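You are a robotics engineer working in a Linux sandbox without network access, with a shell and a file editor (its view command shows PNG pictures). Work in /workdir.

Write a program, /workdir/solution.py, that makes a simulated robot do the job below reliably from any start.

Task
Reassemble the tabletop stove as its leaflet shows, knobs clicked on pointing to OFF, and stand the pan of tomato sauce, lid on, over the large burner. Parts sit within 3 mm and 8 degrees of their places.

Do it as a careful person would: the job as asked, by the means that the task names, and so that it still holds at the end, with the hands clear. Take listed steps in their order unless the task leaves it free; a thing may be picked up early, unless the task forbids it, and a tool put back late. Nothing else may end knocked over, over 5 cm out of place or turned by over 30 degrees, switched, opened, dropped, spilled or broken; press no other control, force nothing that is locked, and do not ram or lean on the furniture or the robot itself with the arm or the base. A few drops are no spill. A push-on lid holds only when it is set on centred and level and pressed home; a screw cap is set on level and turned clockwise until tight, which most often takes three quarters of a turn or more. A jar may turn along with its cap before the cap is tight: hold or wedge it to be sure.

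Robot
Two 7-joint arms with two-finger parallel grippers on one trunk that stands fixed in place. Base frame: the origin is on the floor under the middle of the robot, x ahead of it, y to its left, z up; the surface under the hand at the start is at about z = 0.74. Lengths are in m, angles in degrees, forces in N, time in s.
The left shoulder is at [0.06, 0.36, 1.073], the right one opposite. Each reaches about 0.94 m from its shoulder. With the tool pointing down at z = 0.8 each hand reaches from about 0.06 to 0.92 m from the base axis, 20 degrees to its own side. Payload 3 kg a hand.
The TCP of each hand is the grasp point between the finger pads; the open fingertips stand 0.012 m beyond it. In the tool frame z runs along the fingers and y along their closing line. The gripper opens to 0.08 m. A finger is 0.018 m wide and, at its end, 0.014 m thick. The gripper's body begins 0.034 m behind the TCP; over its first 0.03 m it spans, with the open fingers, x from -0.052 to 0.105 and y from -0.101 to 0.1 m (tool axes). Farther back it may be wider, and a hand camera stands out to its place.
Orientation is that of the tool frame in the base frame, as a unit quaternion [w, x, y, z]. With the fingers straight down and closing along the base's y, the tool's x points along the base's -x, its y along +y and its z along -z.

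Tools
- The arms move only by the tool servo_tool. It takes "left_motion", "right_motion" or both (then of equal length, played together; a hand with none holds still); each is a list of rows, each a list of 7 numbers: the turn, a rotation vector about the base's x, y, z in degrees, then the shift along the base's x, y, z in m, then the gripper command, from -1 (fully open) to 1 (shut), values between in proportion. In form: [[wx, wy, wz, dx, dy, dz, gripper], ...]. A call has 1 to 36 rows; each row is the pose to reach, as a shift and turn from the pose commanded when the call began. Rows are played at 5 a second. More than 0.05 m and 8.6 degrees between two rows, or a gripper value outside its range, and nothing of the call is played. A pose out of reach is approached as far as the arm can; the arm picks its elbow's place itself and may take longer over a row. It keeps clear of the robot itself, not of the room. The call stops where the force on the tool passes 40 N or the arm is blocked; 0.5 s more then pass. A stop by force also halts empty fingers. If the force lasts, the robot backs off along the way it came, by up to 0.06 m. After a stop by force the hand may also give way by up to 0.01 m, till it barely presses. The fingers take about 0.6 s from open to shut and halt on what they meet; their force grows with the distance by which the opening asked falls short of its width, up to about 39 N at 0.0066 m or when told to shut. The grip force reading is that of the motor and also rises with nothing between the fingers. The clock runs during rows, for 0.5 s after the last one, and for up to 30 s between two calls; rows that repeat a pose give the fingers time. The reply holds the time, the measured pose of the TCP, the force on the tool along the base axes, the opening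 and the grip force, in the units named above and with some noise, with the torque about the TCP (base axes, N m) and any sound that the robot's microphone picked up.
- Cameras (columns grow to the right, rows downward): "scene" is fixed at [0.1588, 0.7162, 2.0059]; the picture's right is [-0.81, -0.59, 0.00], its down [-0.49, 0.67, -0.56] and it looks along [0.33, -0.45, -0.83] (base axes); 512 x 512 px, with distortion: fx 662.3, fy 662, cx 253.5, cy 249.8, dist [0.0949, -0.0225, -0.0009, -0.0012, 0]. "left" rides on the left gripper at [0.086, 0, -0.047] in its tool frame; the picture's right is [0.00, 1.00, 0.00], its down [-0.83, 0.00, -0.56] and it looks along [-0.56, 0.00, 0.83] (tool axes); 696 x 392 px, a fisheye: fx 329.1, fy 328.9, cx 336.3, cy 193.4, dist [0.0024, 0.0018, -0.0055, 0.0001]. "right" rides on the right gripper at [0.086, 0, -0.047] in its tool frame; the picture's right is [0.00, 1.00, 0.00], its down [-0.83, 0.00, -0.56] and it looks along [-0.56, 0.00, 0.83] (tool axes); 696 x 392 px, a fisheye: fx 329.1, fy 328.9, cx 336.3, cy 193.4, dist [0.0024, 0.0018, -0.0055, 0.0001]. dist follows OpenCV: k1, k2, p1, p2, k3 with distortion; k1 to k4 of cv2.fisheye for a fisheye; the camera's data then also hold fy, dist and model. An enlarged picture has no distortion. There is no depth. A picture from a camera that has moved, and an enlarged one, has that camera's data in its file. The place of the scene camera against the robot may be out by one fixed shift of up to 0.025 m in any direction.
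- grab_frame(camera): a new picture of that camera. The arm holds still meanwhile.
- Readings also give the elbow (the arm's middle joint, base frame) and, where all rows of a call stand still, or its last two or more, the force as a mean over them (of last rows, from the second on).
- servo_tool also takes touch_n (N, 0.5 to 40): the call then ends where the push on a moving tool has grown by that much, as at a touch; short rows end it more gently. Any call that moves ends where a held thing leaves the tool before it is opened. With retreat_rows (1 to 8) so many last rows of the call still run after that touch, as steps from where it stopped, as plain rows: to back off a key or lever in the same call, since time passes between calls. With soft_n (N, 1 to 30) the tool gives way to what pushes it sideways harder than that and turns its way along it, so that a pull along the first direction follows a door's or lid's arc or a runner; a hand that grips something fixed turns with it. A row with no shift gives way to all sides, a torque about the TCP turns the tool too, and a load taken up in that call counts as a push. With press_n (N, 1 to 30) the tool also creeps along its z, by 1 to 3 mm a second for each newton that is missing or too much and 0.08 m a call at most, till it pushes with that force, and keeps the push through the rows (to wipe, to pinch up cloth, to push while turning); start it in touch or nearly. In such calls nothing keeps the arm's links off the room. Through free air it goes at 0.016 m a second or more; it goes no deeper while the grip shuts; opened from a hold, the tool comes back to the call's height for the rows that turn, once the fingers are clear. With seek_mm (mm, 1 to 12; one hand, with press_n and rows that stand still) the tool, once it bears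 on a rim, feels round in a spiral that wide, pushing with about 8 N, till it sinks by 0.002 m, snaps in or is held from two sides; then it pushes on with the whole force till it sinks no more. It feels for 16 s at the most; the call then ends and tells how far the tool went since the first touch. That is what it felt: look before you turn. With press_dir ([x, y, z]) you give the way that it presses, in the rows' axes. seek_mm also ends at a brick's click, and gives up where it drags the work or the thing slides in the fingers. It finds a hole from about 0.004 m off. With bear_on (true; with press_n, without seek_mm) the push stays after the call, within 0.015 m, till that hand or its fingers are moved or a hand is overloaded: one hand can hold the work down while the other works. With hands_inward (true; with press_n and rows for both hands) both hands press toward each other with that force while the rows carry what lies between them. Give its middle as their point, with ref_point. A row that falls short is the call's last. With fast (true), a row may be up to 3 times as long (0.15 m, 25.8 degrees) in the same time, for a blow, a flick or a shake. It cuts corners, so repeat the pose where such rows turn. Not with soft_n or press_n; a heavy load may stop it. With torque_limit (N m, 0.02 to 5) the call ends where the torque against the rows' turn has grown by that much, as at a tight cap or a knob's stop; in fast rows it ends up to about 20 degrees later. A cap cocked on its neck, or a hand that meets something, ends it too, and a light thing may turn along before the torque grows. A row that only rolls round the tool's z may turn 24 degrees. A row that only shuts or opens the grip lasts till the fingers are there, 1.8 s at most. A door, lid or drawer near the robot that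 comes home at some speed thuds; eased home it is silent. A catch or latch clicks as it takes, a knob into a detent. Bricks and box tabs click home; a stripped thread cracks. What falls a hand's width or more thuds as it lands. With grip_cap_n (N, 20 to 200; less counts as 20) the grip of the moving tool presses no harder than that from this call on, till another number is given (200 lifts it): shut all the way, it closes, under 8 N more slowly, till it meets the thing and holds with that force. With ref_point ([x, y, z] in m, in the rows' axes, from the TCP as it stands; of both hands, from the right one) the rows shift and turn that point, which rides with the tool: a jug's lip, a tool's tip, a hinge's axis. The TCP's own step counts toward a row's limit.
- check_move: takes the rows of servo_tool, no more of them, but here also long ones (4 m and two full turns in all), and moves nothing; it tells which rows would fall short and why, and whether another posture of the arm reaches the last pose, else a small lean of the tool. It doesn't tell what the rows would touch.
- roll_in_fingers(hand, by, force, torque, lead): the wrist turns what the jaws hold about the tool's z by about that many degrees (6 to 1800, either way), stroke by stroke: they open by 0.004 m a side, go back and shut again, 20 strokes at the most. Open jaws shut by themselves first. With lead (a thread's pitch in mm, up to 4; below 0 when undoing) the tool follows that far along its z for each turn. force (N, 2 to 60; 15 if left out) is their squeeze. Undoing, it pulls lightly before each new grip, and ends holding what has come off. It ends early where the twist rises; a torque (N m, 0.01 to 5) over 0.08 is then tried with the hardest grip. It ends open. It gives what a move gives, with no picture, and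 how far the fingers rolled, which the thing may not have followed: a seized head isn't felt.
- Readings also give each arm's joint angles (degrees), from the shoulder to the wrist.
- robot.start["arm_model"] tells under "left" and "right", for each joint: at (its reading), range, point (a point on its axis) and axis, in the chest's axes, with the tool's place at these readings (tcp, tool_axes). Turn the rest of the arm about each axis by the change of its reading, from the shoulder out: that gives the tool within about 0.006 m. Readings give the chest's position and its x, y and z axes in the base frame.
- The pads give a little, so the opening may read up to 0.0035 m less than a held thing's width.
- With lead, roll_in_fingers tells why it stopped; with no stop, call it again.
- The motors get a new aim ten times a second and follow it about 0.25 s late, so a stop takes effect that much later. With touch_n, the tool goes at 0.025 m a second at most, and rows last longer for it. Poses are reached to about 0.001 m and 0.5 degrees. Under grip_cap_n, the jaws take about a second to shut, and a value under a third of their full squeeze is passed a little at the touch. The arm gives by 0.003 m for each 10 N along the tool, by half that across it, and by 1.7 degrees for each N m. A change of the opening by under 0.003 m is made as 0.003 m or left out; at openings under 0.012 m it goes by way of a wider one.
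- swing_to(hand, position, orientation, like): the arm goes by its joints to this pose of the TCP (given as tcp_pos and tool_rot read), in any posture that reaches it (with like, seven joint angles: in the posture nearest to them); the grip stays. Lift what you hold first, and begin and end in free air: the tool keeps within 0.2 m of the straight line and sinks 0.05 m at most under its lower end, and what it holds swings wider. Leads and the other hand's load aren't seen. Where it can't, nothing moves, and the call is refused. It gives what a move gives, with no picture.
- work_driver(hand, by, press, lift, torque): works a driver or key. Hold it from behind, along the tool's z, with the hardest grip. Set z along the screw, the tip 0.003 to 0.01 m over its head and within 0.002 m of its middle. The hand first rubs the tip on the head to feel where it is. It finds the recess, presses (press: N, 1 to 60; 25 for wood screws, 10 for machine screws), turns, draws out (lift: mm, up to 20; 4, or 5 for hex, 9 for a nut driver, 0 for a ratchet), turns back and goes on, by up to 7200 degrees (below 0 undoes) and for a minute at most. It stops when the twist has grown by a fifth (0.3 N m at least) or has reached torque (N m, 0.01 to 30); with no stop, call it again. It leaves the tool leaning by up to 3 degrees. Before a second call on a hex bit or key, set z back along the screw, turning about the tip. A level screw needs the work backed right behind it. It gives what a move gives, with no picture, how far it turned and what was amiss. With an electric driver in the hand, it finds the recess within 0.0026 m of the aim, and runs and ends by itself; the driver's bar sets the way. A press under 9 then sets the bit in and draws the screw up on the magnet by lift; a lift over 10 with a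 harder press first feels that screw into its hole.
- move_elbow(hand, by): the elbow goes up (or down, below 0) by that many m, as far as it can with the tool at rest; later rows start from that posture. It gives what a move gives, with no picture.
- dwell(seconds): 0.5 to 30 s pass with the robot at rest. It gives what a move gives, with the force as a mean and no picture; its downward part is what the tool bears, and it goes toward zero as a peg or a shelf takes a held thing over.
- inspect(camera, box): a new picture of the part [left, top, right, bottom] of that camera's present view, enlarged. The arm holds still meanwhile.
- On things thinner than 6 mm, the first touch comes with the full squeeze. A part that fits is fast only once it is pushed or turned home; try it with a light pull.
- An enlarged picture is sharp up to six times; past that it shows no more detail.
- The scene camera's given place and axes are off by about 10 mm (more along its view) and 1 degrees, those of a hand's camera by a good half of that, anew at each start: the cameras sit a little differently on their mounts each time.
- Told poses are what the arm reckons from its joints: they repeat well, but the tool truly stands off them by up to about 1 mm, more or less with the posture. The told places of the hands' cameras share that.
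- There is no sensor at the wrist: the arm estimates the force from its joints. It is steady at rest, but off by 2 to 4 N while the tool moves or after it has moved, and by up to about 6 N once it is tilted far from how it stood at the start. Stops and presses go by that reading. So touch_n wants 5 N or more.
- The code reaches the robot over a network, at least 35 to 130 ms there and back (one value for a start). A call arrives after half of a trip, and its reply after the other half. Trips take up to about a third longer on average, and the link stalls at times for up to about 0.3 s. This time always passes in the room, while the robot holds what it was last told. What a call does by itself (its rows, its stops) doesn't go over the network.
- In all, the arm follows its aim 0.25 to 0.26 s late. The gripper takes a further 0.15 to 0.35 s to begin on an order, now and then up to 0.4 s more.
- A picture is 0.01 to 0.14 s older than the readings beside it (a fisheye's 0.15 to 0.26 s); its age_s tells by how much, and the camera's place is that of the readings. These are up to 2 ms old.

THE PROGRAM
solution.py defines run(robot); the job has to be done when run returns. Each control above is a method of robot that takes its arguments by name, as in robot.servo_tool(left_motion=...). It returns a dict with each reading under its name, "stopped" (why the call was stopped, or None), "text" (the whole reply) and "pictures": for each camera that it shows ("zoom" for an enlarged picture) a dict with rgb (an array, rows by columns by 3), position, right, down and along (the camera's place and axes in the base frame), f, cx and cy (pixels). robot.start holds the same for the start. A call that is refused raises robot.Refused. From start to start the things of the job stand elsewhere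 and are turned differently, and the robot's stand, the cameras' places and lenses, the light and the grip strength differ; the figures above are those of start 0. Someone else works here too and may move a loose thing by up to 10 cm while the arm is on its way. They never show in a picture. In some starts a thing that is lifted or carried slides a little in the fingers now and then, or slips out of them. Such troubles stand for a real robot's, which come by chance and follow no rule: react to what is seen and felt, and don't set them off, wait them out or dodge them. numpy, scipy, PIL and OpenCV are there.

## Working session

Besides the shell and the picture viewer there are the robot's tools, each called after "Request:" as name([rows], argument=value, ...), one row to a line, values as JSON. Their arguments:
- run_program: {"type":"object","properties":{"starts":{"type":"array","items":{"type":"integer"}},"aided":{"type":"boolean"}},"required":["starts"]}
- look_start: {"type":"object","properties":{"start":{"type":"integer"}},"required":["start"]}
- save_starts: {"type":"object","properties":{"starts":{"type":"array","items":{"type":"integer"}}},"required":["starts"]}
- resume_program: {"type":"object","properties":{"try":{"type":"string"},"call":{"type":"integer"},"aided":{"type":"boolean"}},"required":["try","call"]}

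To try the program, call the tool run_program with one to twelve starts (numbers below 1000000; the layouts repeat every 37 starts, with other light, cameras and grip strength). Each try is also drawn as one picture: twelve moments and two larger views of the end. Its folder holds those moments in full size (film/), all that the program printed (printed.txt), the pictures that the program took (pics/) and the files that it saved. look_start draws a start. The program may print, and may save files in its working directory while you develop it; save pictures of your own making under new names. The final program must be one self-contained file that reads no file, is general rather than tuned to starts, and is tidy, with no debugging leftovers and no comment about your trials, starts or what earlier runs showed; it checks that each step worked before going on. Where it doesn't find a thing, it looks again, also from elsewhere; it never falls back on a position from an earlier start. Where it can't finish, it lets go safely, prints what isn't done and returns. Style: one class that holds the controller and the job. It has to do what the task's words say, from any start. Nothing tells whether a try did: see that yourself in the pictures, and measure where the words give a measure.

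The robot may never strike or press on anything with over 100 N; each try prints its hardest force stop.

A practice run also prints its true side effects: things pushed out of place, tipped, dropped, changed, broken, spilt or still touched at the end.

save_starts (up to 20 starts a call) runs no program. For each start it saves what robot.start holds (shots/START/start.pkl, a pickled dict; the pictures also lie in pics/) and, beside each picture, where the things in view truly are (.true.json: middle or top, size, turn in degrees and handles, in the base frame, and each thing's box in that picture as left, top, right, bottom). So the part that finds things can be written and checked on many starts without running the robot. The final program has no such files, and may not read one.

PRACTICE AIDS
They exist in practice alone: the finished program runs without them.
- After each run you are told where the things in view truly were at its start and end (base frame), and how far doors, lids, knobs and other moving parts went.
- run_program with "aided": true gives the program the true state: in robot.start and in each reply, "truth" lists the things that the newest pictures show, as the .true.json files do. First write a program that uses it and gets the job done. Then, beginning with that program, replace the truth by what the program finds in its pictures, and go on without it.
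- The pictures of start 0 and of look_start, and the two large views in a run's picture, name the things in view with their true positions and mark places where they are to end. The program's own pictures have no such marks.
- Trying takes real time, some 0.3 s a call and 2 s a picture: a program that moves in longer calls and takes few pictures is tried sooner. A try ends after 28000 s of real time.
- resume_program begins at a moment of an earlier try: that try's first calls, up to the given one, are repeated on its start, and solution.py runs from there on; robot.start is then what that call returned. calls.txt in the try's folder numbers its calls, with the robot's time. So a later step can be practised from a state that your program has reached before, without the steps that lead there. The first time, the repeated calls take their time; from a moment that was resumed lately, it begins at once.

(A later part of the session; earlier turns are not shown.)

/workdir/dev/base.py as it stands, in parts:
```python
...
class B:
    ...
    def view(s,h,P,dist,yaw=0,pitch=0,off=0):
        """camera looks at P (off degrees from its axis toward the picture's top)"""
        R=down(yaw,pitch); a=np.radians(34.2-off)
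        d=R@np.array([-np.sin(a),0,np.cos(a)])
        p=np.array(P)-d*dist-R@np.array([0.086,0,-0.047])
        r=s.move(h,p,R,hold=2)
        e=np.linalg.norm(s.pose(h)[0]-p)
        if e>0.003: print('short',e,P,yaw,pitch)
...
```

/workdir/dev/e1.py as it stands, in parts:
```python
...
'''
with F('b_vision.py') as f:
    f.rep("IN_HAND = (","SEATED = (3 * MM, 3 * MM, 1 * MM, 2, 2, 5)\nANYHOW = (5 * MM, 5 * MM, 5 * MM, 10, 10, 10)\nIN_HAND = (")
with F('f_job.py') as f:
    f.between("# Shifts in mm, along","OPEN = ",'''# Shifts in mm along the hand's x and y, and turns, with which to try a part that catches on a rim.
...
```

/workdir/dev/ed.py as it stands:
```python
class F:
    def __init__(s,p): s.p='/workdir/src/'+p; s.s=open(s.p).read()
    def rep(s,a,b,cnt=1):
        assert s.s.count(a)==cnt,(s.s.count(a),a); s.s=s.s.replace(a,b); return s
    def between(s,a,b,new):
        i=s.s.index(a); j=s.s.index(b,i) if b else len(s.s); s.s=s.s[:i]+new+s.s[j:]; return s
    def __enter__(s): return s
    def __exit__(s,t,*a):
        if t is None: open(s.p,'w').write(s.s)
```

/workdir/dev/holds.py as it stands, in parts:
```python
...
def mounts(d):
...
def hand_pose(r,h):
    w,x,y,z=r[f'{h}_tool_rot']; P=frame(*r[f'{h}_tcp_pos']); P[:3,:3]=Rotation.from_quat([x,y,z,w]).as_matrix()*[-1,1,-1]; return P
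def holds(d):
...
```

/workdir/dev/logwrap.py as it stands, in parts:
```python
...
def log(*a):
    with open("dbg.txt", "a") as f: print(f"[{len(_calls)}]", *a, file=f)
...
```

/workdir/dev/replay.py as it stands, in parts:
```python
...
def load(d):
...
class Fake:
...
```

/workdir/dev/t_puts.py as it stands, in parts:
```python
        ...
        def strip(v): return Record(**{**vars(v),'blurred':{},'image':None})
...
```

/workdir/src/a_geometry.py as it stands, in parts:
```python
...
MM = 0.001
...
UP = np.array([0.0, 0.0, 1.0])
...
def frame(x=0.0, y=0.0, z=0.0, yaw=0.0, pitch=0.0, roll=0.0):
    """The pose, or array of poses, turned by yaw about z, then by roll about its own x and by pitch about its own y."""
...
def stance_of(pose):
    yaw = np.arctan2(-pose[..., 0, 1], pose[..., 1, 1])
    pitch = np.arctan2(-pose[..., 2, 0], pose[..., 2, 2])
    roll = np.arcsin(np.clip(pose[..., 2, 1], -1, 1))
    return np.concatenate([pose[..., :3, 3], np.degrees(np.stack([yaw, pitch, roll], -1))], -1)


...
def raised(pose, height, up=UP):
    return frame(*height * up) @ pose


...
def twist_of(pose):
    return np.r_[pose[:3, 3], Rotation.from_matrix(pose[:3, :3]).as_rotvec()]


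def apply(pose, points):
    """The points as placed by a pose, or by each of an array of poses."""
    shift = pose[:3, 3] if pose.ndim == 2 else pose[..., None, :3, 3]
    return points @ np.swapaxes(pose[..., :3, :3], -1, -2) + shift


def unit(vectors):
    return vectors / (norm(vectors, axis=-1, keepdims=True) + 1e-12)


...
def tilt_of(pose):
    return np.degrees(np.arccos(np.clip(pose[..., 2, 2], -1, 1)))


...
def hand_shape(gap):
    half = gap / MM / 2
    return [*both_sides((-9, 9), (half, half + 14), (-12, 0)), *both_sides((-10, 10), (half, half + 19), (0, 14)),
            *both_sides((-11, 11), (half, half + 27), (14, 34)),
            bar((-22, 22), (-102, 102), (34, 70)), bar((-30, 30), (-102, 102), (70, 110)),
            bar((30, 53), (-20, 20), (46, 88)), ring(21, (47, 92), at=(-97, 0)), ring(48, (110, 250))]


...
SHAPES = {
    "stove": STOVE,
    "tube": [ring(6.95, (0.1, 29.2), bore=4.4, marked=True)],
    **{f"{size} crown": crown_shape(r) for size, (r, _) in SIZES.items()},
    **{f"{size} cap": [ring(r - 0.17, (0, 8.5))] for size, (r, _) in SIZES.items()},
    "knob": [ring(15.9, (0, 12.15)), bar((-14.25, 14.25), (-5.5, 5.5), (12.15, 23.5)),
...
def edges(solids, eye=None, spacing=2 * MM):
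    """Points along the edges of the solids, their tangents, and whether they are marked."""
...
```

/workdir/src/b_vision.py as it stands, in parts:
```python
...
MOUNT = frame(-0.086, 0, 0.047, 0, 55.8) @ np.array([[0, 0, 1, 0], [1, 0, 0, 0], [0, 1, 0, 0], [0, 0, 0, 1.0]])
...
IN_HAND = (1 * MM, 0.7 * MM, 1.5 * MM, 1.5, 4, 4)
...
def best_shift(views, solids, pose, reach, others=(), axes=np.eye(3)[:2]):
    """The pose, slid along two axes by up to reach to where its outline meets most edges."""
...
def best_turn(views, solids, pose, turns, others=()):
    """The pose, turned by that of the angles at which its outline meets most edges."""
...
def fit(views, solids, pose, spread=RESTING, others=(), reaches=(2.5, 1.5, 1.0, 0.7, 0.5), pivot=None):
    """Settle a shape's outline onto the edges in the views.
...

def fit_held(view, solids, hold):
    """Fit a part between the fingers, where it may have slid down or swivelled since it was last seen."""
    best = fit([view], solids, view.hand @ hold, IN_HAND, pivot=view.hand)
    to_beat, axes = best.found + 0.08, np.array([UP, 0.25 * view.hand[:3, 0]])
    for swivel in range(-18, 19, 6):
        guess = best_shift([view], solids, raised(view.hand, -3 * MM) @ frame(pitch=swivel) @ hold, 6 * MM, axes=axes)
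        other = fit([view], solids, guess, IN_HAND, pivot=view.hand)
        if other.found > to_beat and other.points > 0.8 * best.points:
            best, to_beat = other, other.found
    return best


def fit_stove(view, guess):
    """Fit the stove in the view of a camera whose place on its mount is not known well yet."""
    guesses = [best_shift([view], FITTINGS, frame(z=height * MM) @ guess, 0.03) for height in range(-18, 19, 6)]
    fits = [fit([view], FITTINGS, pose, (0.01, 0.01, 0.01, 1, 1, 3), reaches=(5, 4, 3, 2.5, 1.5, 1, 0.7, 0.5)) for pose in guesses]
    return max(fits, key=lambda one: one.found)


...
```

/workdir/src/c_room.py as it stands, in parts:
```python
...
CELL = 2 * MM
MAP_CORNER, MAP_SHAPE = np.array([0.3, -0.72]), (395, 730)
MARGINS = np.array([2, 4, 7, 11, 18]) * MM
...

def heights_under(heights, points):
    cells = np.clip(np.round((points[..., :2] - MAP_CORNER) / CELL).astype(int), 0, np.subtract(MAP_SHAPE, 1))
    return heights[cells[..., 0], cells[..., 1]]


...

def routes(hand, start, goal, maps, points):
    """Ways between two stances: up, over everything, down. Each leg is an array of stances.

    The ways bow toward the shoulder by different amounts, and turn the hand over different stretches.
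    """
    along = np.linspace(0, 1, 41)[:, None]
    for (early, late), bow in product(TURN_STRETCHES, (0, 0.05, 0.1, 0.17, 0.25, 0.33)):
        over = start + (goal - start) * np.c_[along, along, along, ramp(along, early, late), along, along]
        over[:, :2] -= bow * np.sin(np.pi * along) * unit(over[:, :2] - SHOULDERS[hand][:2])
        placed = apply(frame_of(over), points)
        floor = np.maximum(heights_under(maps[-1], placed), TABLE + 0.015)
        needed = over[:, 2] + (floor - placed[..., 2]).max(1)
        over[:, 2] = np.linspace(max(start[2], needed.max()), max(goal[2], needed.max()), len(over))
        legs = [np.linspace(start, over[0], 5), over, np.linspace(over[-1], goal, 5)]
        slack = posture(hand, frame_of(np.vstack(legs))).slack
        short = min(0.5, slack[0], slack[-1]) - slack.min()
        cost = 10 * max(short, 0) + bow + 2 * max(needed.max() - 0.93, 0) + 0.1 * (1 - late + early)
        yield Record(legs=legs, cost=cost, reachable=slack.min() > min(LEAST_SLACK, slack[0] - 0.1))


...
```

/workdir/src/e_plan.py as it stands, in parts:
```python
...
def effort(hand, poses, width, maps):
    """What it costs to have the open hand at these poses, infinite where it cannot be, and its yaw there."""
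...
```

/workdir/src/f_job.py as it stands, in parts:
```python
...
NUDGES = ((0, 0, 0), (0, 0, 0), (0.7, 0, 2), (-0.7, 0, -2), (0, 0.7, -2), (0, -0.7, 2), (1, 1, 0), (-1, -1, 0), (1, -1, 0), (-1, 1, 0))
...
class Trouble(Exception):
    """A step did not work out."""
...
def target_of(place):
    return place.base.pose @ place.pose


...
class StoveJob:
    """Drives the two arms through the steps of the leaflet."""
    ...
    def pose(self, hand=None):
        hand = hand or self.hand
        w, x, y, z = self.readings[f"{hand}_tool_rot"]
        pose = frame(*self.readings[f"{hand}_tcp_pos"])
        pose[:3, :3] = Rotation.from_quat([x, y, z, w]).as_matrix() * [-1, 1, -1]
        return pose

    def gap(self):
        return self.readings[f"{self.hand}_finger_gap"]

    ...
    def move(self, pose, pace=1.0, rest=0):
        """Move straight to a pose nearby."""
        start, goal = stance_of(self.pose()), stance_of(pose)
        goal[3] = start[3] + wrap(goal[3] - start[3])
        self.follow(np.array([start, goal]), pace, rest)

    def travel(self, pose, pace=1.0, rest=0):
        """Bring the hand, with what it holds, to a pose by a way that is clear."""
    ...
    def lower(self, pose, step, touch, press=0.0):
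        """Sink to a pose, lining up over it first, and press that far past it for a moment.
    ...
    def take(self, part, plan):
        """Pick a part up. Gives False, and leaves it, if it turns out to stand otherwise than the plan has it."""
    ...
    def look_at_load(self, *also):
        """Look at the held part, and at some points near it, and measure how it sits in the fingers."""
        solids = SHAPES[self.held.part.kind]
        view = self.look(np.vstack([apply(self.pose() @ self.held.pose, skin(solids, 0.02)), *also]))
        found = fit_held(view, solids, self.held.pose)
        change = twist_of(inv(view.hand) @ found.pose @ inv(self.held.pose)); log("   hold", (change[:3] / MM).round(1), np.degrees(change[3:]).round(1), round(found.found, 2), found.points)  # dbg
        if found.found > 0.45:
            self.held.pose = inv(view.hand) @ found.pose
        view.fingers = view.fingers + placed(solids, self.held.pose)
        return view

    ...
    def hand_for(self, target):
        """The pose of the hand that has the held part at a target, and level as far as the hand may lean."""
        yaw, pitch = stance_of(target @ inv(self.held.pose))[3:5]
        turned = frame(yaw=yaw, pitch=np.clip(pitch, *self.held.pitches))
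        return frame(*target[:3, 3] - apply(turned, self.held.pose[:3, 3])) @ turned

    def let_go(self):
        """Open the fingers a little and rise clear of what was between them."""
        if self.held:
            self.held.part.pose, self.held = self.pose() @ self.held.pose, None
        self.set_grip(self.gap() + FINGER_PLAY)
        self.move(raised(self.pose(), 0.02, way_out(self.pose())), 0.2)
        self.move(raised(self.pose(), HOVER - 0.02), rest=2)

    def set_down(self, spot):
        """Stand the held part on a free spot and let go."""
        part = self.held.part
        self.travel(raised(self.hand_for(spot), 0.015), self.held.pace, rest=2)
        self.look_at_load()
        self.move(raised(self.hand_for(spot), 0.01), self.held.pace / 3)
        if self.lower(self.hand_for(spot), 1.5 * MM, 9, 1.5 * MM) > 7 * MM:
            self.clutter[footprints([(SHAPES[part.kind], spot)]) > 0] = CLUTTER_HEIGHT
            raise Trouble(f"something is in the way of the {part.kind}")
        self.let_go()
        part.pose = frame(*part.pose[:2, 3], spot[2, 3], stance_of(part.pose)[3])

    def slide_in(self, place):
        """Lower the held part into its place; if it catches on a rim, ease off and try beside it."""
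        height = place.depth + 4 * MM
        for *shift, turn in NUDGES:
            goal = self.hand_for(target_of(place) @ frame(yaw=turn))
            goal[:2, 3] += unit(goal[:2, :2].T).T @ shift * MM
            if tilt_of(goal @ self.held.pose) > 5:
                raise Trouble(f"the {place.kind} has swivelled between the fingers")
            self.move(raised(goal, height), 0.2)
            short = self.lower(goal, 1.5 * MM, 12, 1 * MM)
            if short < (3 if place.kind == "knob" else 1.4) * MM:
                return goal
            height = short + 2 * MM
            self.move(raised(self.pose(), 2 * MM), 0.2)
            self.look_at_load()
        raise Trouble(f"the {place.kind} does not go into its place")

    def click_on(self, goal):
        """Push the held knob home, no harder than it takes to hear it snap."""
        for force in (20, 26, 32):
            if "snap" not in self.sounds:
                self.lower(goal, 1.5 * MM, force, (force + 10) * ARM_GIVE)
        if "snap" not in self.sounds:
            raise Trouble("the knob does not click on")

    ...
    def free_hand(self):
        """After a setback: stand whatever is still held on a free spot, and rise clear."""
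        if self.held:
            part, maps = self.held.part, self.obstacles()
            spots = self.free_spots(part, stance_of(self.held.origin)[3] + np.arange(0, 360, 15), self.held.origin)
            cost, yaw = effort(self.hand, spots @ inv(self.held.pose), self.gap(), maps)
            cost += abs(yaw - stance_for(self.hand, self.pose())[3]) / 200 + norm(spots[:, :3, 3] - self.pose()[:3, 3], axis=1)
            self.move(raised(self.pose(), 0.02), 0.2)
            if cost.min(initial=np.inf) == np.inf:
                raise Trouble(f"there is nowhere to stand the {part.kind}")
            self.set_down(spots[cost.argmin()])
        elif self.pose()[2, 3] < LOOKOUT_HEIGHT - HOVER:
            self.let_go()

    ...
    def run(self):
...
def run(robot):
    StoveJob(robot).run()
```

View /workdir/view/a.png

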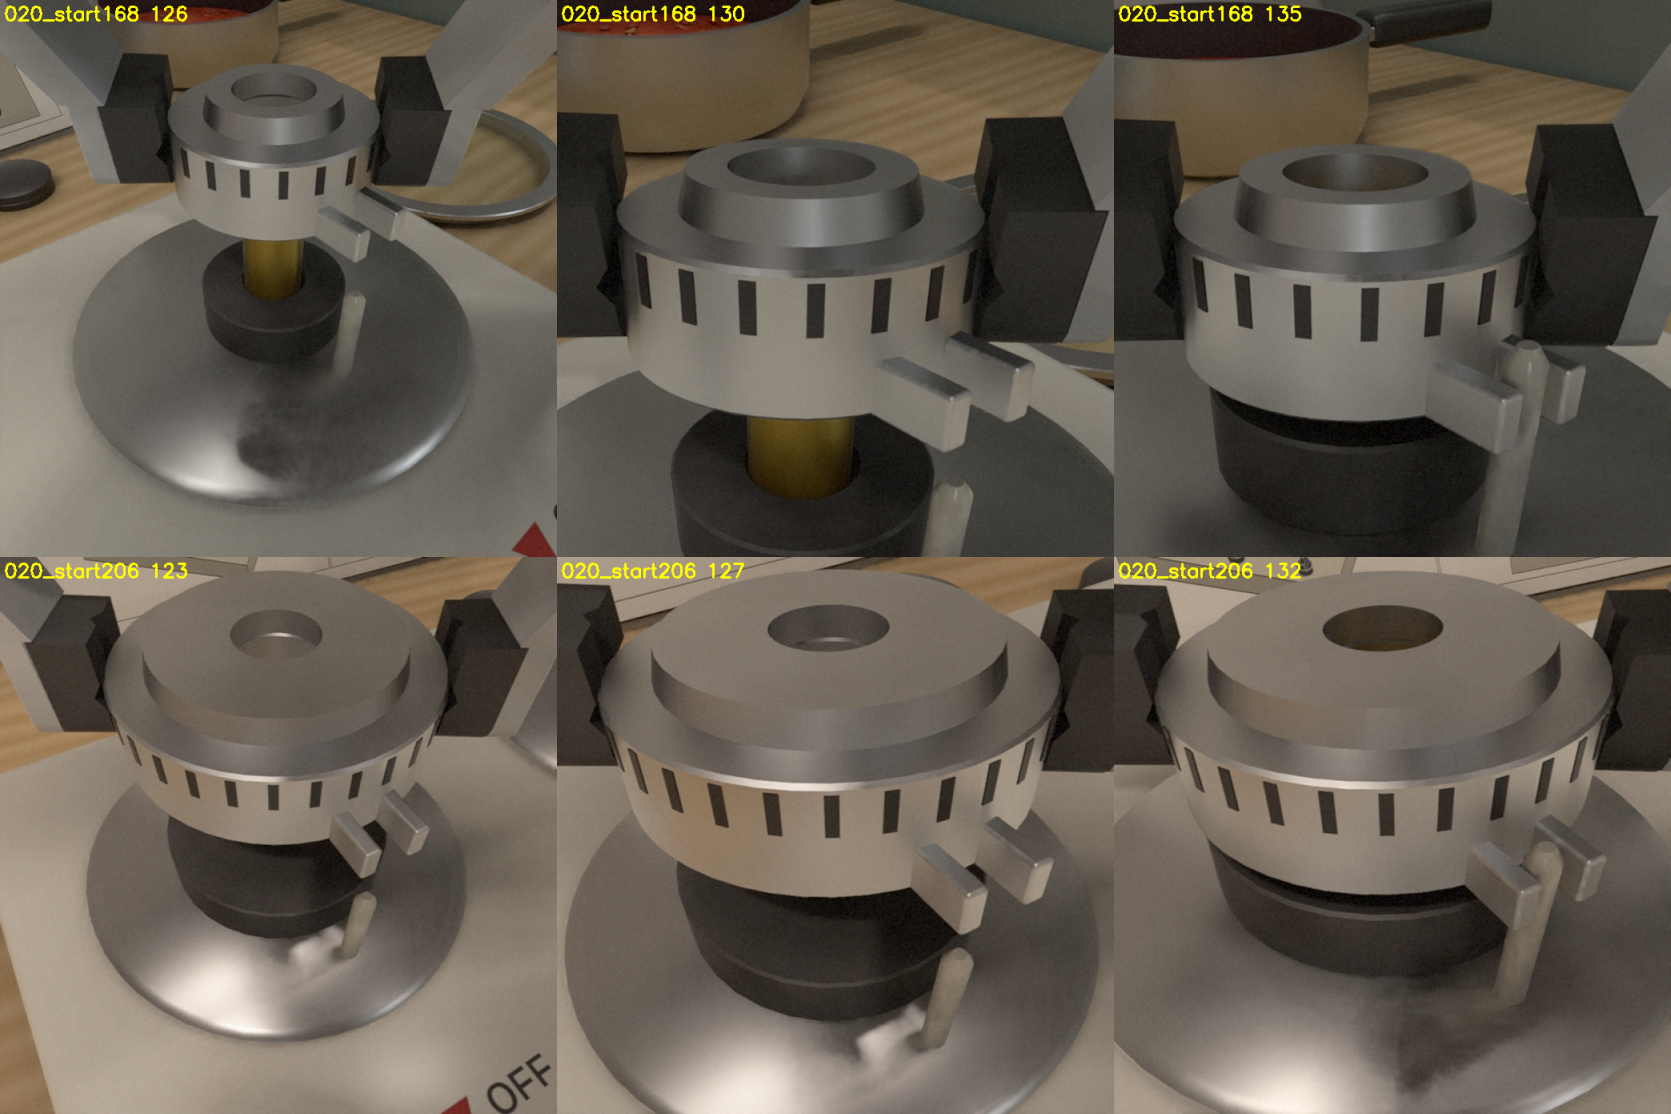

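```bash
cd /workdir; cat > dev/jams.py <<'EOF'
from holds import *
import collections
rows=collections.defaultdict(list)
for d in sys.argv[1:]:
    if not os.path.exists(d+'/log.pkl'): continue
    st,L=pickle.load(open(d+'/log.pkl','rb')); T=[l for l in open(d+'/dbg.txt') if l[0]=='[']
    state=None
    for k,l in enumerate(T):
        i=int(l[1:].split(']')[0]); rest=l.split(']',1)[1]
        if m:=re.match(r' \d+s ([a-z ]+) \[.*-> (\w+) (\w+)',rest): kind,to,hand=m.groups(); state='go' if to=='place' else None
        if state=='go' and rest.strip().startswith('gap'): state='held'
        if state=='held' and rest.strip().startswith('short'):
            x=[float(v) for v in re.findall(r'-?\d+\.?\d*',rest)]; H=hand_pose(L[i-1][2],hand); off=unit(H[:2,:2].T)@x[1:3]
            nxt=[t for t in T[k+1:k+3] if 'hold' in t]; sw=[float(v) for v in re.findall(r'-?\d+\.?\d*',nxt[0].split('hold')[1])] if nxt else None
            rows[kind.split()[-1]].append((x[0],*off,*x[1:3])); state=None
            if x[0]>3 and kind.split()[-1] in('crown','tube'): print(d[-12:],i,kind,hand,'short',x[0],'off(hand)',off.round(1),'base',x[1:3],'pitch',round(stance_of(H)[4]),'swivel',sw and sw[3:6])
for k,v in rows.items():
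    v=np.array(v); ok=v[:,0]<3; print(k,len(v),'jams',(~ok).sum(),'ok off mean',v[ok,1:].mean(0).round(2),'sd',v[ok,1:].std(0).round(2))
EOF
cd dev; python3 jams.py ../runs/020_start* ../runs/019_start* ../runs/018_start* ../runs/017_start* ../runs/016_start* ../runs/015_start* | sort -k3,4
```

```text
lid 27 jams 0 ok off mean [0.1  0.11 0.12 0.11] sd [0.43 0.43 0.44 0.41]
pan 27 jams 0 ok off mean [ 0.01 -0.24  0.22  0.1 ] sd [0.32 0.36 0.35 0.33]
stand 85 jams 0 ok off mean [ 0.01  0.03  0.06 -0.02] sd [0.45 0.35 0.37 0.43]
knob 103 jams 1 ok off mean [0.19 0.01 0.19 0.03] sd [0.3  0.26 0.31 0.25]
cap 127 jams 19 ok off mean [0.04 0.08 0.15 0.06] sd [0.4  0.37 0.39 0.36]
crown 130 jams 22 ok off mean [ 0.06 -0.02  0.18 -0.05] sd [0.39 0.37 0.38 0.34]
tube 149 jams 41 ok off mean [-0.08  0.01  0.13 -0.  ] sd [0.37 0.29 0.34 0.3 ]
/015_start31 118 large crown left short 3.2 off(hand) [0.8 0.5] base [0.9, 0.0] pitch 0 swivel [0.0, -0.1, -0.0]
018_start108 115 large crown left short 17.1 off(hand) [ 0.1 -0.3] base [0.1, -0.3] pitch 4 swivel [0.2, -0.5, 0.0]
018_start114 122 large crown left short 18.4 off(hand) [ 0.8 -1.2] base [1.4, -0.3] pitch 8 swivel [0.0, 0.0, 0.0]
019_start109 164 large crown left short 15.7 off(hand) [ 0.9 -0.6] base [1.1, -0.1] pitch 4 swivel [0.5, 10.0, -2.3]
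020_start202 119 large crown left short 17.7 off(hand) [-0.2  0.3] base [0.1, 0.4] pitch 4 swivel [-0.0, 0.1, -0.0]
020_start203 154 large crown right short 18.5 off(hand) [ 0.7 -0.3] base [0.6, 0.4] pitch 5 swivel [0.0, 0.1, 0.0]
020_start204 112 large crown left short 18.1 off(hand) [1.  0.2] base [0.9, 0.4] pitch 0 swivel [0.0, 0.5, 0.0]
020_start206 125 large crown left short 17.0 off(hand) [0.2 0. ] base [0.2, -0.1] pitch 4 swivel [-1.2, 8.3, 1.0]
s/015_start6 136 large crown left short 18.0 off(hand) [ 0.6 -0.5] base [0.8, -0.2] pitch 4 swivel [0.5, 1.3, -0.2]
s/015_start8 117 large crown left short 17.4 off(hand) [0.6 0.4] base [0.7, -0.1] pitch 4 swivel [0.0, 0.6, 0.1]
/016_start20 156 medium crown left short 7.2 off(hand) [-1.   0.6] base [1.1, -0.3] pitch 40 swivel [0.7, -9.3, 0.8]
017_start102 155 medium crown left short 17.6 off(hand) [ 0.7 -0.8] base [0.7, -0.8] pitch -9 swivel [0.1, 1.5, -0.1]
018_start114 164 medium crown right short 18.5 off(hand) [ 0.9 -0.7] base [1.1, -0.1] pitch 0 swivel [0.1, 0.8, -0.2]
020_start205 170 medium crown right short 18.4 off(hand) [-0.2  0.8] base [0.2, 0.8] pitch 0 swivel [-0.0, -0.1, -0.1]
017_start101 168 small crown right short 17.7 off(hand) [0.5 0.1] base [0.5, 0.1] pitch 4 swivel [0.0, -0.0, -0.0]
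019_start109 186 small crown left short 17.2 off(hand) [ 0.4 -0.1] base [0.2, -0.3] pitch -8 swivel [0.1, 2.1, -0.2]
020_start168 128 small crown left short 16.8 off(hand) [1. 1.] base [1.4, -0.0] pitch -9 swivel [0.1, 7.3, -0.3]
020_start200 176 small crown right short 17.1 off(hand) [ 0.1 -0.1] base [0.1, -0.0] pitch 4 swivel [0.2, -2.6, -0.2]
020_start201 185 small crown right short 16.6 off(hand) [0.7 0.2] base [0.7, -0.1] pitch 4 swivel [-0.5, 5.6, 1.2]
020_start205 127 small crown left short 19.0 off(hand) [0.9 0.6] base [1.0, -0.2] pitch -8 swivel [0.1, 2.1, -0.1]
020_start210 188 small crown right short 8.3 off(hand) [ 0.7 -0.5] base [0.5, -0.7] pitch 0 swivel [0.1, 11.4, -1.8]
/015_start19 55 tube left short 11.4 off(hand) [-0.2  0.5] base [0.4, -0.3] pitch 25 swivel [-0.0, -0.0, -0.1]
/015_start24 96 tube left short 11.0 off(hand) [-0.1 -0.8] base [0.4, 0.7] pitch 30 swivel [0.0, -0.2, 0.1]
/015_start31 78 tube left short 12.1 off(hand) [-0.9  0.8] base [1.1, -0.5] pitch 26 swivel [0.1, 0.0, 0.2]
/016_start12 96 tube left short 11.7 off(hand) [-0.3 -0. ] base [0.3, -0.0] pitch 31 swivel [-0.1, 0.2, -0.5]
/016_start15 74 tube left short 12.2 off(hand) [-0.5 -0.1] base [0.5, -0.2] pitch 8 swivel [-0.2, -0.2, -0.2]
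/016_start16 77 tube left short 12.2 off(hand) [-0.9 -0.3] base [0.9, -0.2] pitch 21 swivel [-0.0, 0.2, -0.1]
/016_start18 55 tube left short 11.0 off(hand) [-0.3 -0.2] base [0.3, 0.1] pitch 3 swivel [-0.0, -0.8, -0.0]
/016_start21 100 tube left short 12.3 off(hand) [-1. -0.] base [1.0, -0.3] pitch 25 swivel [-0.1, 1.0, -0.4]
/016_start21 56 tube left short 11.6 off(hand) [-0.7  0.7] base [1.0, -0.2] pitch 3 swivel [-0.1, -1.5, -0.0]
017_start102 112 tube left short 11.7 off(hand) [-0.4 -0.5] base [0.6, 0.2] pitch 25 swivel [-0.2, -1.0, -0.7]
017_start102 90 tube left short 11.3 off(hand) [-0.5  0.2] base [0.5, -0.3] pitch 8 swivel [0.5, -1.8, 0.5]
017_start104 111 tube left short 12.1 off(hand) [-0.1  0.8] base [0.3, -0.7] pitch 25 swivel [-0.0, -0.1, -0.0]
017_start105 83 tube left short 11.6 off(hand) [-0.5  0.4] base [0.6, -0.2] pitch 25 swivel [-0.0, 1.6, -0.1]
018_start107 54 tube left short 11.9 off(hand) [1.3 0.3] base [-0.7, -1.1] pitch 4 swivel [-0.2, -0.1, -0.1]
018_start107 76 tube left short 12.0 off(hand) [-0.6 -0.9] base [1.0, 0.4] pitch 8 swivel [-0.2, -0.4, -0.1]
018_start108 54 tube left short 11.8 off(hand) [ 0.5 -0.7] base [0.8, -0.3] pitch 8 swivel [0.2, -0.3, 0.2]
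018_start112 71 tube left short 12.2 off(hand) [-0.5  0.2] base [0.5, 0.1] pitch 4 swivel [-0.2, -0.2, -0.1]
018_start131 212 tube left short 12.0 off(hand) [ 0.6 -0.7] base [0.9, -0.4] pitch 0 swivel [0.3, -0.3, -0.0]
019_start107 74 tube left short 11.7 off(hand) [-0.3 -0.2] base [0.2, 0.3] pitch 12 swivel [-0.1, -0.2, -0.2]
019_start110 74 tube left short 12.6 off(hand) [-0.3  1. ] base [1.0, 0.2] pitch 3 swivel [0.0, -0.3, 0.0]
020_start202 55 tube left short 12.0 off(hand) [-1.4  0.3] base [1.4, -0.3] pitch -1 swivel [-0.2, -0.5, 0.0]
020_start206 102 tube left short 12.2 off(hand) [-0.9 -0.1] base [0.9, -0.2] pitch 25 swivel [-0.2, 0.2, -0.9]
020_start206 55 tube left short 11.7 off(hand) [0.  1.2] base [0.6, -1.0] pitch 3 swivel [0.0, -2.1, 0.0]
020_start206 78 tube left short 11.1 off(hand) [0.4 0.1] base [0.4, -0.1] pitch -11 swivel [-0.0, 0.1, 0.0]
020_start207 55 tube left short 11.9 off(hand) [1.  0.4] base [1.1, 0.1] pitch 4 swivel [-0.0, -0.2, -0.0]
020_start207 85 tube left short 11.7 off(hand) [-0.6 -0.4] base [-0.3, -0.7] pitch 7 swivel [0.1, 0.0, 0.1]
020_start209 98 tube left short 11.9 off(hand) [-0.3  1.3] base [-0.2, -1.3] pitch 31 swivel [-0.0, 0.1, -0.0]
020_start210 72 tube left short 12.1 off(hand) [-0.8  0.8] base [1.0, -0.6] pitch 26 swivel [0.0, 0.0, 0.0]
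s/015_start6 54 tube left short 11.8 off(hand) [ 0.7 -0.9] base [1.1, 0.0] pitch 3 swivel [0.1, -0.6, 0.0]
s/015_start6 96 tube left short 12.1 off(hand) [-0.2  0.4] base [0.4, -0.2] pitch 25 swivel [-0.0, -0.5, -0.1]
s/015_start9 55 tube left short 12.1 off(hand) [0.3 1.3] base [1.3, -0.4] pitch 4 swivel [-0.4, -0.0, -0.2]
s/016_start6 100 tube left short 11.6 off(hand) [0.4 1.6] base [0.3, -1.6] pitch 25 swivel [0.1, -0.1, 0.2]
s/016_start6 55 tube left short 11.5 off(hand) [ 0.4 -0.2] base [0.4, -0.2] pitch 4 swivel [0.3, -0.0, 0.1]
/015_start19 80 tube right short 11.8 off(hand) [-0.3  0.2] base [0.3, -0.1] pitch -4 swivel [0.2, 0.0, -0.1]
/016_start16 107 tube right short 12.2 off(hand) [ 0.6 -0.7] base [0.9, 0.3] pitch -4 swivel [-0.1, 0.1, 0.1]
/016_start24 57 tube right short 12.1 off(hand) [-0.  -1.7] base [0.1, 1.7] pitch 8 swivel [-0.0, -0.6, 0.0]
017_start103 93 tube right short 11.7 off(hand) [-0.2  0.7] base [-0.3, -0.6] pitch 8 swivel [0.2, -0.2, 0.2]
017_start105 57 tube right short 11.8 off(hand) [ 0.1 -0.2] base [-0.1, 0.2] pitch 3 swivel [-0.1, -2.5, -0.1]
019_start110 173 tube right short 12.1 off(hand) [ 0.6 -0.3] base [0.4, -0.5] pitch -1 swivel [-0.3, -0.3, 0.0]
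020_start200 94 tube right short 12.0 off(hand) [-1.3 -0. ] base [1.3, -0.0] pitch -3 swivel [0.1, 0.5, 0.1]
020_start203 95 tube right short 12.1 off(hand) [ 0.6 -1.1] base [-0.1, 1.2] pitch 31 swivel [-0.1, 0.1, -0.2]
```

```bash
cd /workdir/dev; cat > t_turn.py <<'EOF'
from holds import *
for d in sys.argv[1:]:
    if not os.path.exists(d+'/mounts.pkl') or pickle.load(open(d+'/mounts.pkl','rb'))['left'][0,3]==MOUNT[0,3]: continue
    for kind,i,hold,get in holds(d):
        if 'crown' in kind or kind=='knob':
            v=get(); sol=SHAPES[kind]; best=fit([v],sol,v.hand@hold,IN_HAND,pivot=v.hand)
            P=best_turn([v],sol,best.pose,np.arange(-20,21)); o=fit([v],sol,P,IN_HAND,pivot=v.hand)
            t=np.degrees(twist_of(inv(best.pose)@o.pose)[5])
            # also from a wrong start
            out=[]
            for e in (-12,-7,7,12):
                b=fit([v],sol,best.pose@frame(yaw=e),IN_HAND,pivot=v.hand); o2=fit([v],sol,best_turn([v],sol,b.pose,np.arange(-20,21)),IN_HAND,pivot=v.hand)
                out.append((round(np.degrees(twist_of(inv(best.pose)@b.pose)[5])),round(np.degrees(twist_of(inv(best.pose)@o2.pose)[5])),round(float(o2.found-b.found),2)))
            print(d[-12:],i,kind,round(best.found,2),'turn',round(t,1),round(o.found-best.found,3),out)
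EOF
(python3 t_turn.py ../runs/020_start* > /tmp/a.txt & python3 t_turn.py ../runs/017_start* ../runs/015_start* > /tmp/b.txt; wait); cat /tmp/a.txt /tmp/b.txt > /tmp/c.txt; wc -l /tmp/c.txt; grep crown /tmp/c.txt | awk '{if ($7>1.5||$7<-1.5) print}'; echo; grep crown /tmp/c.txt | head -40; grep knob /tmp/c.txt | head -8
```

```text
173 /tmp/c.txt
020_start201 130 medium crown 0.79 turn 5.0 -0.001 [(-12, 5, -0.0), (-7, 5, -0.0), (6, 5, 0.01), (11, 5, 0.02)]
020_start203 135 large crown 0.38 turn 2.6 0.36 [(-16, 3, 0.04), (-12, 3, 0.04), (3, 3, 0.0), (7, 3, 0.04)]
020_start204 185 medium crown 0.67 turn 16.5 -0.037 [(-12, 0, 0.08), (-4, 17, 0.02), (6, 17, 0.04), (14, 17, 0.01)]
020_start207 189 medium crown 0.78 turn 4.1 0.019 [(-12, 4, 0.01), (-7, 4, 0.01), (7, 21, -0.01), (12, 4, 0.02)]
020_start210 131 medium crown 0.83 turn 16.5 0.001 [(-12, 0, 0.0), (-5, 0, 0.0), (7, 0, 0.01), (13, 16, 0.01)]
020_start210 184 small crown 0.64 turn -6.3 0.08 [(-12, -6, 0.06), (-6, -6, 0.0), (7, -6, 0.1), (12, -6, 0.09)]
017_start105 167 medium crown 0.82 turn 16.5 0.01 [(-12, 0, -0.01), (-7, 0, 0.01), (5, 16, 0.02), (11, 16, 0.02)]
017_start106 255 small crown 0.32 turn 19.1 0.011 [(-12, 9, 0.01), (-6, 7, 0.07), (7, 8, 0.0), (13, 7, 0.02)]
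/015_start19 143 small crown 0.75 turn 1.8 -0.022 [(-12, 2, -0.01), (-7, 2, -0.0), (7, 2, -0.01), (12, 2, -0.02)]
/015_start20 164 medium crown 0.68 turn 4.4 0.021 [(-12, 4, 0.03), (-7, 4, 0.02), (5, 4, 0.0), (10, 4, -0.02)]
/015_start24 115 large crown 0.64 turn 4.3 0.054 [(-12, 4, 0.07), (-6, 4, 0.08), (4, 4, -0.0), (9, 4, 0.07)]
/015_start31 137 medium crown 0.75 turn -10.0 -0.025 [(-12, -10, -0.02), (-7, -10, -0.03), (7, -10, -0.02), (12, 4, -0.03)]
/015_start31 156 small crown 0.79 turn 8.9 0.005 [(-12, -19, 0.01), (-7, 10, 0.0), (7, -8, 0.02), (11, 10, 0.0)]
s/015_start6 176 small crown 0.78 turn -2.0 -0.017 [(-13, -2, 0.02), (-6, -2, 0.01), (6, -2, 0.0), (13, -2, -0.01)]
s/015_start8 178 medium crown 0.37 turn 8.0 0.039 [(-12, -24, -0.03), (-7, -22, -0.02), (7, 15, -0.01), (11, 15, -0.02)]

020_start168 106 large crown 0.7 turn -0.1 -0.001 [(-12, 0, 0.06), (-7, 0, 0.05), (7, 0, 0.04), (12, 0, 0.06)]
020_start168 124 small crown 0.68 turn 0.0 0.012 [(-10, 0, 0.12), (-5, 0, 0.08), (7, 0, 0.08), (15, 0, 0.06)]
020_start168 157 medium crown 0.69 turn -0.0 0.001 [(-11, 0, 0.04), (-5, 0, 0.02), (5, 0, 0.03), (12, 0, 0.02)]
020_start168 172 medium crown 0.68 turn -0.0 -0.001 [(-11, 0, 0.09), (-5, 0, 0.06), (6, 0, 0.03), (11, 0, 0.05)]
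020_start200 118 medium crown 0.74 turn -0.0 -0.001 [(-11, 0, 0.11), (-5, 0, 0.09), (6, 0, 0.1), (11, 0, 0.1)]
020_start200 136 large crown 0.7 turn -0.0 0.001 [(-13, 0, 0.06), (-7, 0, 0.07), (5, 0, 0.05), (10, 0, 0.07)]
020_start200 156 small crown 0.82 turn 0.0 -0.001 [(-12, 0, 0.06), (-6, 0, 0.06), (6, 0, 0.06), (11, 0, 0.09)]
020_start200 172 small crown 0.74 turn 0.0 -0.0 [(-15, 0, 0.07), (-6, 0, 0.11), (4, 0, 0.12), (12, 0, 0.14)]
020_start201 111 large crown 0.71 turn 0.0 -0.0 [(-12, 0, 0.09), (-7, 0, 0.09), (8, 0, 0.06), (12, 0, 0.08)]
020_start201 130 medium crown 0.79 turn 5.0 -0.001 [(-12, 5, -0.0), (-7, 5, -0.0), (6, 5, 0.01), (11, 5, 0.02)]
020_start201 145 medium crown 0.75 turn -0.0 0.005 [(-15, 0, 0.09), (-5, 0, 0.11), (4, 0, 0.1), (13, 0, 0.13)]
020_start201 165 small crown 0.79 turn -0.0 -0.001 [(-10, 0, 0.06), (-6, 0, 0.05), (5, 0, 0.06), (13, 0, 0.09)]
020_start201 181 small crown 0.67 turn 0.0 0.001 [(-13, 0, 0.11), (-5, 0, 0.1), (7, 0, 0.09), (12, 0, 0.1)]
020_start202 115 large crown 0.71 turn -0.0 0.001 [(-12, 0, 0.08), (-4, 0, 0.05), (11, 0, 0.05), (14, 0, 0.05)]
020_start202 137 medium crown 0.75 turn -0.0 0.001 [(-10, 0, 0.12), (-6, 0, 0.1), (6, 0, 0.1), (11, 0, 0.12)]
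020_start202 156 small crown 0.78 turn -0.0 0.003 [(-11, 0, 0.09), (-6, 0, 0.07), (7, 0, 0.09), (13, 0, 0.1)]
020_start202 179 small crown 0.67 turn -0.0 -0.0 [(-10, 0, 0.13), (-6, 0, 0.1), (6, 0, 0.07), (7, 0, 0.09)]
020_start203 135 large crown 0.38 turn 2.6 0.36 [(-16, 3, 0.04), (-12, 3, 0.04), (3, 3, 0.0), (7, 3, 0.04)]
020_start203 150 large crown 0.68 turn -0.0 -0.003 [(-14, -16, -0.01), (-8, -15, 0.01), (4, 0, 0.07), (11, 0, 0.09)]
020_start203 190 medium crown 0.8 turn 0.0 -0.0 [(-12, 0, 0.01), (-5, 0, 0.01), (6, 0, 0.01), (12, 0, 0.01)]
020_start203 204 medium crown 0.66 turn 0.0 -0.0 [(-12, 0, 0.09), (-4, 0, 0.05), (6, 0, 0.07), (13, 0, 0.04)]
020_start203 223 small crown 0.78 turn -0.0 0.001 [(-12, 0, 0.07), (-6, 0, 0.05), (6, 0, 0.07), (12, 0, 0.07)]
020_start203 240 small crown 0.65 turn 0.0 0.001 [(-13, 0, 0.1), (-6, 0, 0.11), (7, 0, 0.09), (11, 0, 0.11)]
020_start204 108 large crown 0.7 turn -0.0 -0.003 [(-13, 0, 0.1), (-4, 0, 0.06), (5, 0, 0.09), (13, 0, 0.08)]
020_start204 131 small crown 0.73 turn 0.0 0.005 [(-11, 0, 0.09), (-6, 0, 0.08), (7, 0, 0.08), (13, 0, 0.07)]
020_start204 147 small crown 0.64 turn 0.0 0.003 [(-6, 0, 0.07), (-5, 0, 0.07), (6, 0, 0.05), (16, 0, 0.04)]
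020_start204 169 medium crown 0.65 turn 0.1 -0.002 [(-12, 0, 0.04), (-6, 0, 0.02), (6, 0, 0.02), (12, 0, -0.0)]
020_start204 185 medium crown 0.67 turn 16.5 -0.037 [(-12, 0, 0.08), (-4, 17, 0.02), (6, 17, 0.04), (14, 17, 0.01)]
020_start205 105 large crown 0.73 turn -0.0 0.003 [(-11, 0, 0.07), (-5, 0, 0.05), (8, 0, 0.06), (13, 0, 0.05)]
020_start205 123 small crown 0.7 turn -0.0 -0.003 [(-13, 0, 0.12), (-1, 0, -0.01), (4, 0, 0.1), (15, 0, 0.05)]
020_start205 149 medium crown 0.76 turn -0.0 -0.0 [(-12, 1, 0.03), (-7, 1, 0.03), (7, 0, 0.01), (12, 0, 0.0)]
020_start205 166 medium crown 0.63 turn -0.0 0.001 [(-11, 0, 0.09), (-6, 0, 0.1), (6, 0, 0.06), (13, 0, 0.09)]
020_start206 121 large crown 0.67 turn -0.0 0.001 [(-14, 0, 0.03), (-5, 0, 0.04), (5, 0, 0.05), (13, 0, 0.06)]
020_start206 153 medium crown 0.71 turn -0.0 0.001 [(-16, 0, 0.05), (-5, 0, 0.07), (4, 0, 0.06), (14, 0, 0.1)]
020_start206 173 small crown 0.81 turn 0.0 -0.0 [(-12, 0, 0.09), (-6, 0, 0.06), (6, 0, 0.07), (11, 0, 0.08)]
020_start206 190 small crown 0.67 turn 0.0 -0.001 [(-12, 0, 0.15), (-6, 0, 0.12), (6, 0, 0.11), (13, 0, 0.11)]
020_start207 127 large crown 0.71 turn -0.0 -0.001 [(-13, 0, 0.04), (-11, 0, 0.03), (4, 0, 0.05), (13, 0, 0.08)]
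020_start207 151 small crown 0.78 turn 0.0 0.001 [(-13, 0, 0.11), (-5, 0, 0.09), (7, 0, 0.1), (11, 0, 0.09)]
020_start207 168 small crown 0.71 turn -0.0 -0.001 [(-13, 0, 0.15), (-6, 0, 0.12), (6, 0, 0.12), (13, 0, 0.13)]
020_start207 189 medium crown 0.78 turn 4.1 0.019 [(-12, 4, 0.01), (-7, 4, 0.01), (7, 21, -0.01), (12, 4, 0.02)]
020_start168 251 knob 0.94 turn 0.1 0.001 [(-11, 0, 0.23), (0, 0, 0.01), (0, 0, 0.0), (9, 0, 0.18)]
020_start168 272 knob 0.9 turn 0.1 -0.007 [(-16, 0, 0.25), (0, 0, 0.0), (0, 0, 0.0), (15, 0, 0.24)]
020_start168 293 knob 0.76 turn 0.1 0.008 [(-13, 0, 0.14), (0, 0, 0.0), (1, 0, 0.0), (13, 0, 0.16)]
020_start200 272 knob 0.88 turn 0.0 0.0 [(-13, 0, 0.21), (0, 0, 0.01), (0, 0, 0.0), (13, 0, 0.23)]
020_start200 292 knob 0.73 turn 0.0 -0.002 [(-8, -1, 0.08), (-1, -1, 0.0), (1, 0, 0.02), (9, -1, 0.12)]
020_start200 315 knob 0.93 turn 0.4 -0.002 [(-11, 0, 0.23), (-1, 0, 0.01), (1, 0, 0.01), (13, 0, 0.21)]
020_start201 269 knob 0.92 turn -0.1 -0.009 [(-12, 0, 0.13), (-1, 0, -0.0), (0, 0, 0.01), (14, 0, 0.15)]
020_start201 290 knob 0.91 turn -0.1 0.002 [(-11, 0, 0.18), (0, 0, 0.0), (0, 0, 0.01), (9, 0, 0.15)]
```

```bash
cd /workdir/dev; cat > /tmp/e.py <<'EOF'
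import sys; sys.path.insert(0,'/workdir/dev')
from ed import F
with F('b_vision.py') as f:
    f.between('def fit_held(','def fit_stove(','''def fit_held(view, kind, hold):
    """Fit a part between the fingers, where it may have slid down, swivelled or turned since it was last seen."""
    solids = SHAPES[kind]
    best = fit([view], solids, view.hand @ hold, IN_HAND, pivot=view.hand)
    to_beat, axes = best.found + 0.08, np.array([UP, 0.25 * view.hand[:3, 0]])
    for swivel in range(-18, 19, 6):
        guess = best_shift([view], solids, raised(view.hand, -3 * MM) @ frame(pitch=swivel) @ hold, 6 * MM, axes=axes)
        other = fit([view], solids, guess, IN_HAND, pivot=view.hand)
        if other.found > to_beat and other.points > 0.8 * best.points:
            best, to_beat = other, other.found
    if "crown" in kind:
        other = fit([view], solids, best_turn([view], solids, best.pose, range(-15, 16)), IN_HAND, pivot=view.hand)
        if other.found > best.found + 0.025:
            best = other
    return best


''')
with F('c_room.py') as f:
    f.between('def heights_under(','def routes(','''def cells_under(points):
    """The indices into a flattened map of the cells that the points lie over."""
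    rows, columns = (np.clip(np.rint((points[..., i] - MAP_CORNER[i]) / CELL), 0, MAP_SHAPE[i] - 1) for i in (0, 1))
    return (rows * MAP_SHAPE[1] + columns).astype(int)


def heights_under(heights, points):
    return heights.take(cells_under(points))


def clearance(maps, poses, points):
    """For each pose, the widest margin that all its points keep; 0 if they keep none."""
    kept = np.zeros(len(poses))
    for batch in np.array_split(np.arange(len(poses)), len(poses) * len(points) // 50000 + 1):
        placed = apply(poses[batch], points)
        cells, z = cells_under(placed), placed[..., 2]
        for margin, heights in zip(MARGINS, maps):
            kept[batch[(z > heights.take(cells)).all(1)]] = margin
    return kept


''')
with F('f_job.py') as f:
    f.rep('found = fit_held(view, solids, self.held.pose)','found = fit_held(view, self.held.part.kind, self.held.pose)')
    f.rep('''    def let_go(self):''','''    def hand_over(self, spot):
        """The pose of the hand that stands the held part on a spot, or as low there as it and the fingertips can go."""
        pose = self.hand_for(spot)
        solids = hand_shape(self.gap())[:2] + placed(SHAPES[self.held.part.kind], self.held.pose)
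        return raised(pose, max(spot[2, 3] - apply(pose, edges(solids)[0])[:, 2].min(), 0))

    def let_go(self):''')
    f.rep('self.travel(raised(self.hand_for(spot), 0.015)','self.travel(raised(self.hand_over(spot), 0.015)')
    f.rep('self.move(raised(self.hand_for(spot), 0.01)','self.move(raised(self.hand_over(spot), 0.01)')
    f.rep('if self.lower(self.hand_for(spot), 1.5 * MM','if self.lower(self.hand_over(spot), 1.5 * MM')
    f.rep('''            cost, yaw = effort(self.hand, spots @ inv(self.held.pose), self.gap(), maps)
''','''            cost, yaw = effort(self.hand, np.reshape([self.hand_over(spot) for spot in spots], (-1, 4, 4)), self.gap(), maps)
''')
    f.between('''        height = place.depth + 4 * MM
''','    def click_on(','''        height = place.depth + 4 * MM
        for *shift, turn in NUDGES:
            goal = self.hand_for(target_of(place) @ frame(yaw=turn))
            goal[:2, 3] += unit(goal[:2, :2].T).T @ shift * MM
            if tilt_of(goal @ self.held.pose) > 5:
                break
            self.move(raised(goal, height), 0.2)
            short = self.lower(goal, 1.5 * MM, 12, 1 * MM)
            if short < (3 if place.kind == "knob" else 1.4) * MM:
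                return goal
            height = short + 2 * MM
            self.move(raised(self.pose(), 2 * MM), 0.2)
            self.look_at_load()
        self.mishap = target_of(place)[:3, 3]
        raise Trouble(f"the {place.kind} does not go into its place")

''')
EOF
python3 /tmp/e.py; cat > t_prof.py <<'EOF'
import replay, cProfile, pstats, resource
from replay import *
import lib
lib.log=lambda *a:None; lib.dump=lambda *a:None
R=Fake(sys.argv[1]); job=StoveJob(R); R.job=job
def go():
    try: job.run()
    except (Done,AssertionError) as e: print('end',R.i,repr(e))
p=cProfile.Profile(); p.runcall(go); pstats.Stats(p).sort_stats('cumtime').print_stats(45)
print(resource.getrusage(resource.RUSAGE_SELF).ru_maxrss//1024)
EOF
python3 t_prof.py ../runs/020_start207 | cut -c1-130 | sed 's#/workdir/src/##'
```

```text
The stove is assembled and the lidded pan stands on it.
         51701117 function calls (51548729 primitive calls) in 161.248 seconds

   Ordered by: cumulative time
   List reduced from 520 to 45 due to restriction <45>

   ncalls  tottime  percall  cumtime  percall filename:lineno(function)
        1    0.000    0.000  161.248  161.248 /workdir/dev/t_prof.py:6(go)
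        1    0.000    0.000  161.248  161.248 f_job.py:734(run)
        7    0.000    0.000  161.168   23.024 f_job.py:703(complete)
       20    0.001    0.000  161.167    8.058 f_job.py:683(advance)
     9019    2.406    0.000   81.444    0.009 b_vision.py:54(outline)
        1    0.006    0.006   73.466   73.466 f_job.py:255(survey)
       53    0.002    0.000   50.018    0.944 d_find.py:110(settle)
    33957    6.972    0.000   48.834    0.001 a_geometry.py:199(first_hit)
        1    0.022    0.022   47.014   47.014 f_job.py:278(detect)
       19    0.013    0.001   46.306    2.437 f_job.py:667(carry)
      671    0.869    0.001   45.208    0.067 b_vision.py:122(fit)
307481/155174    0.094    0.000   43.569    0.000 {built-in method builtins.max}
       40    0.000    0.000   43.526    1.088 b_vision.py:94(best_turn)
     2619    0.102    0.000   43.512    0.017 b_vision.py:96(score)
       19    0.007    0.000   33.181    1.746 f_job.py:630(choose)
      126    0.105    0.001   31.700    0.252 e_plan.py:66(plan_carry)
    16162    7.263    0.000   26.886    0.002 a_geometry.py:166(edges)
     1733    0.422    0.000   26.850    0.015 e_plan.py:46(effort)
     2580    0.021    0.000   25.605    0.010 e_plan.py:75(<genexpr>)
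       17    0.002    0.000   24.991    1.470 f_job.py:507(put)
   455225    2.515    0.000   24.215    0.000 a_geometry.py:201(slab)
        2    0.001    0.001   23.918   11.959 f_job.py:232(calibrate)
       12    0.003    0.000   22.378    1.865 b_vision.py:173(fit_stove)
       41    0.004    0.000   20.571    0.502 f_job.py:420(look_at_load)
   455391   20.043    0.000   20.043    0.000 {method 'sort' of 'numpy.ndarray' objects}
        2    0.007    0.003   19.611    9.805 e_plan.py:103(plan_stopover)
       41    0.011    0.000   19.076    0.465 b_vision.py:156(fit_held)
       19    0.004    0.000   18.357    0.966 f_job.py:390(take)
       20    0.002    0.000   16.426    0.821 f_job.py:371(approach)
  1514254   15.687    0.000   15.687    0.000 {method 'reduce' of 'numpy.ufunc' objects}
     5207    1.989    0.000   15.005    0.003 c_room.py:43(clearance)
    14162    0.213    0.000   13.539    0.001 b_vision.py:44(sample)
      424    0.566    0.001   13.144    0.031 b_vision.py:81(best_shift)
       84    0.374    0.004   12.960    0.154 d_find.py:64(table_colours)
       11    0.051    0.005   12.619    1.147 d_find.py:73(hints)
    26417    9.084    0.000   12.585    0.000 b_vision.py:24(project)
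       85    1.059    0.012   11.792    0.139 d_find.py:27(top_view)
   204275    7.077    0.000   11.280    0.000 a_geometry.py:204(disc)
     5093    0.690    0.000   10.451    0.002 b_vision.py:73(contrast)
   228899    9.152    0.000    9.683    0.000 a_geometry.py:68(apply)
      218    0.012    0.000    6.504    0.030 c_room.py:74(best_route)
        1    0.000    0.000    6.503    6.503 f_job.py:543(push_pan)


347
```

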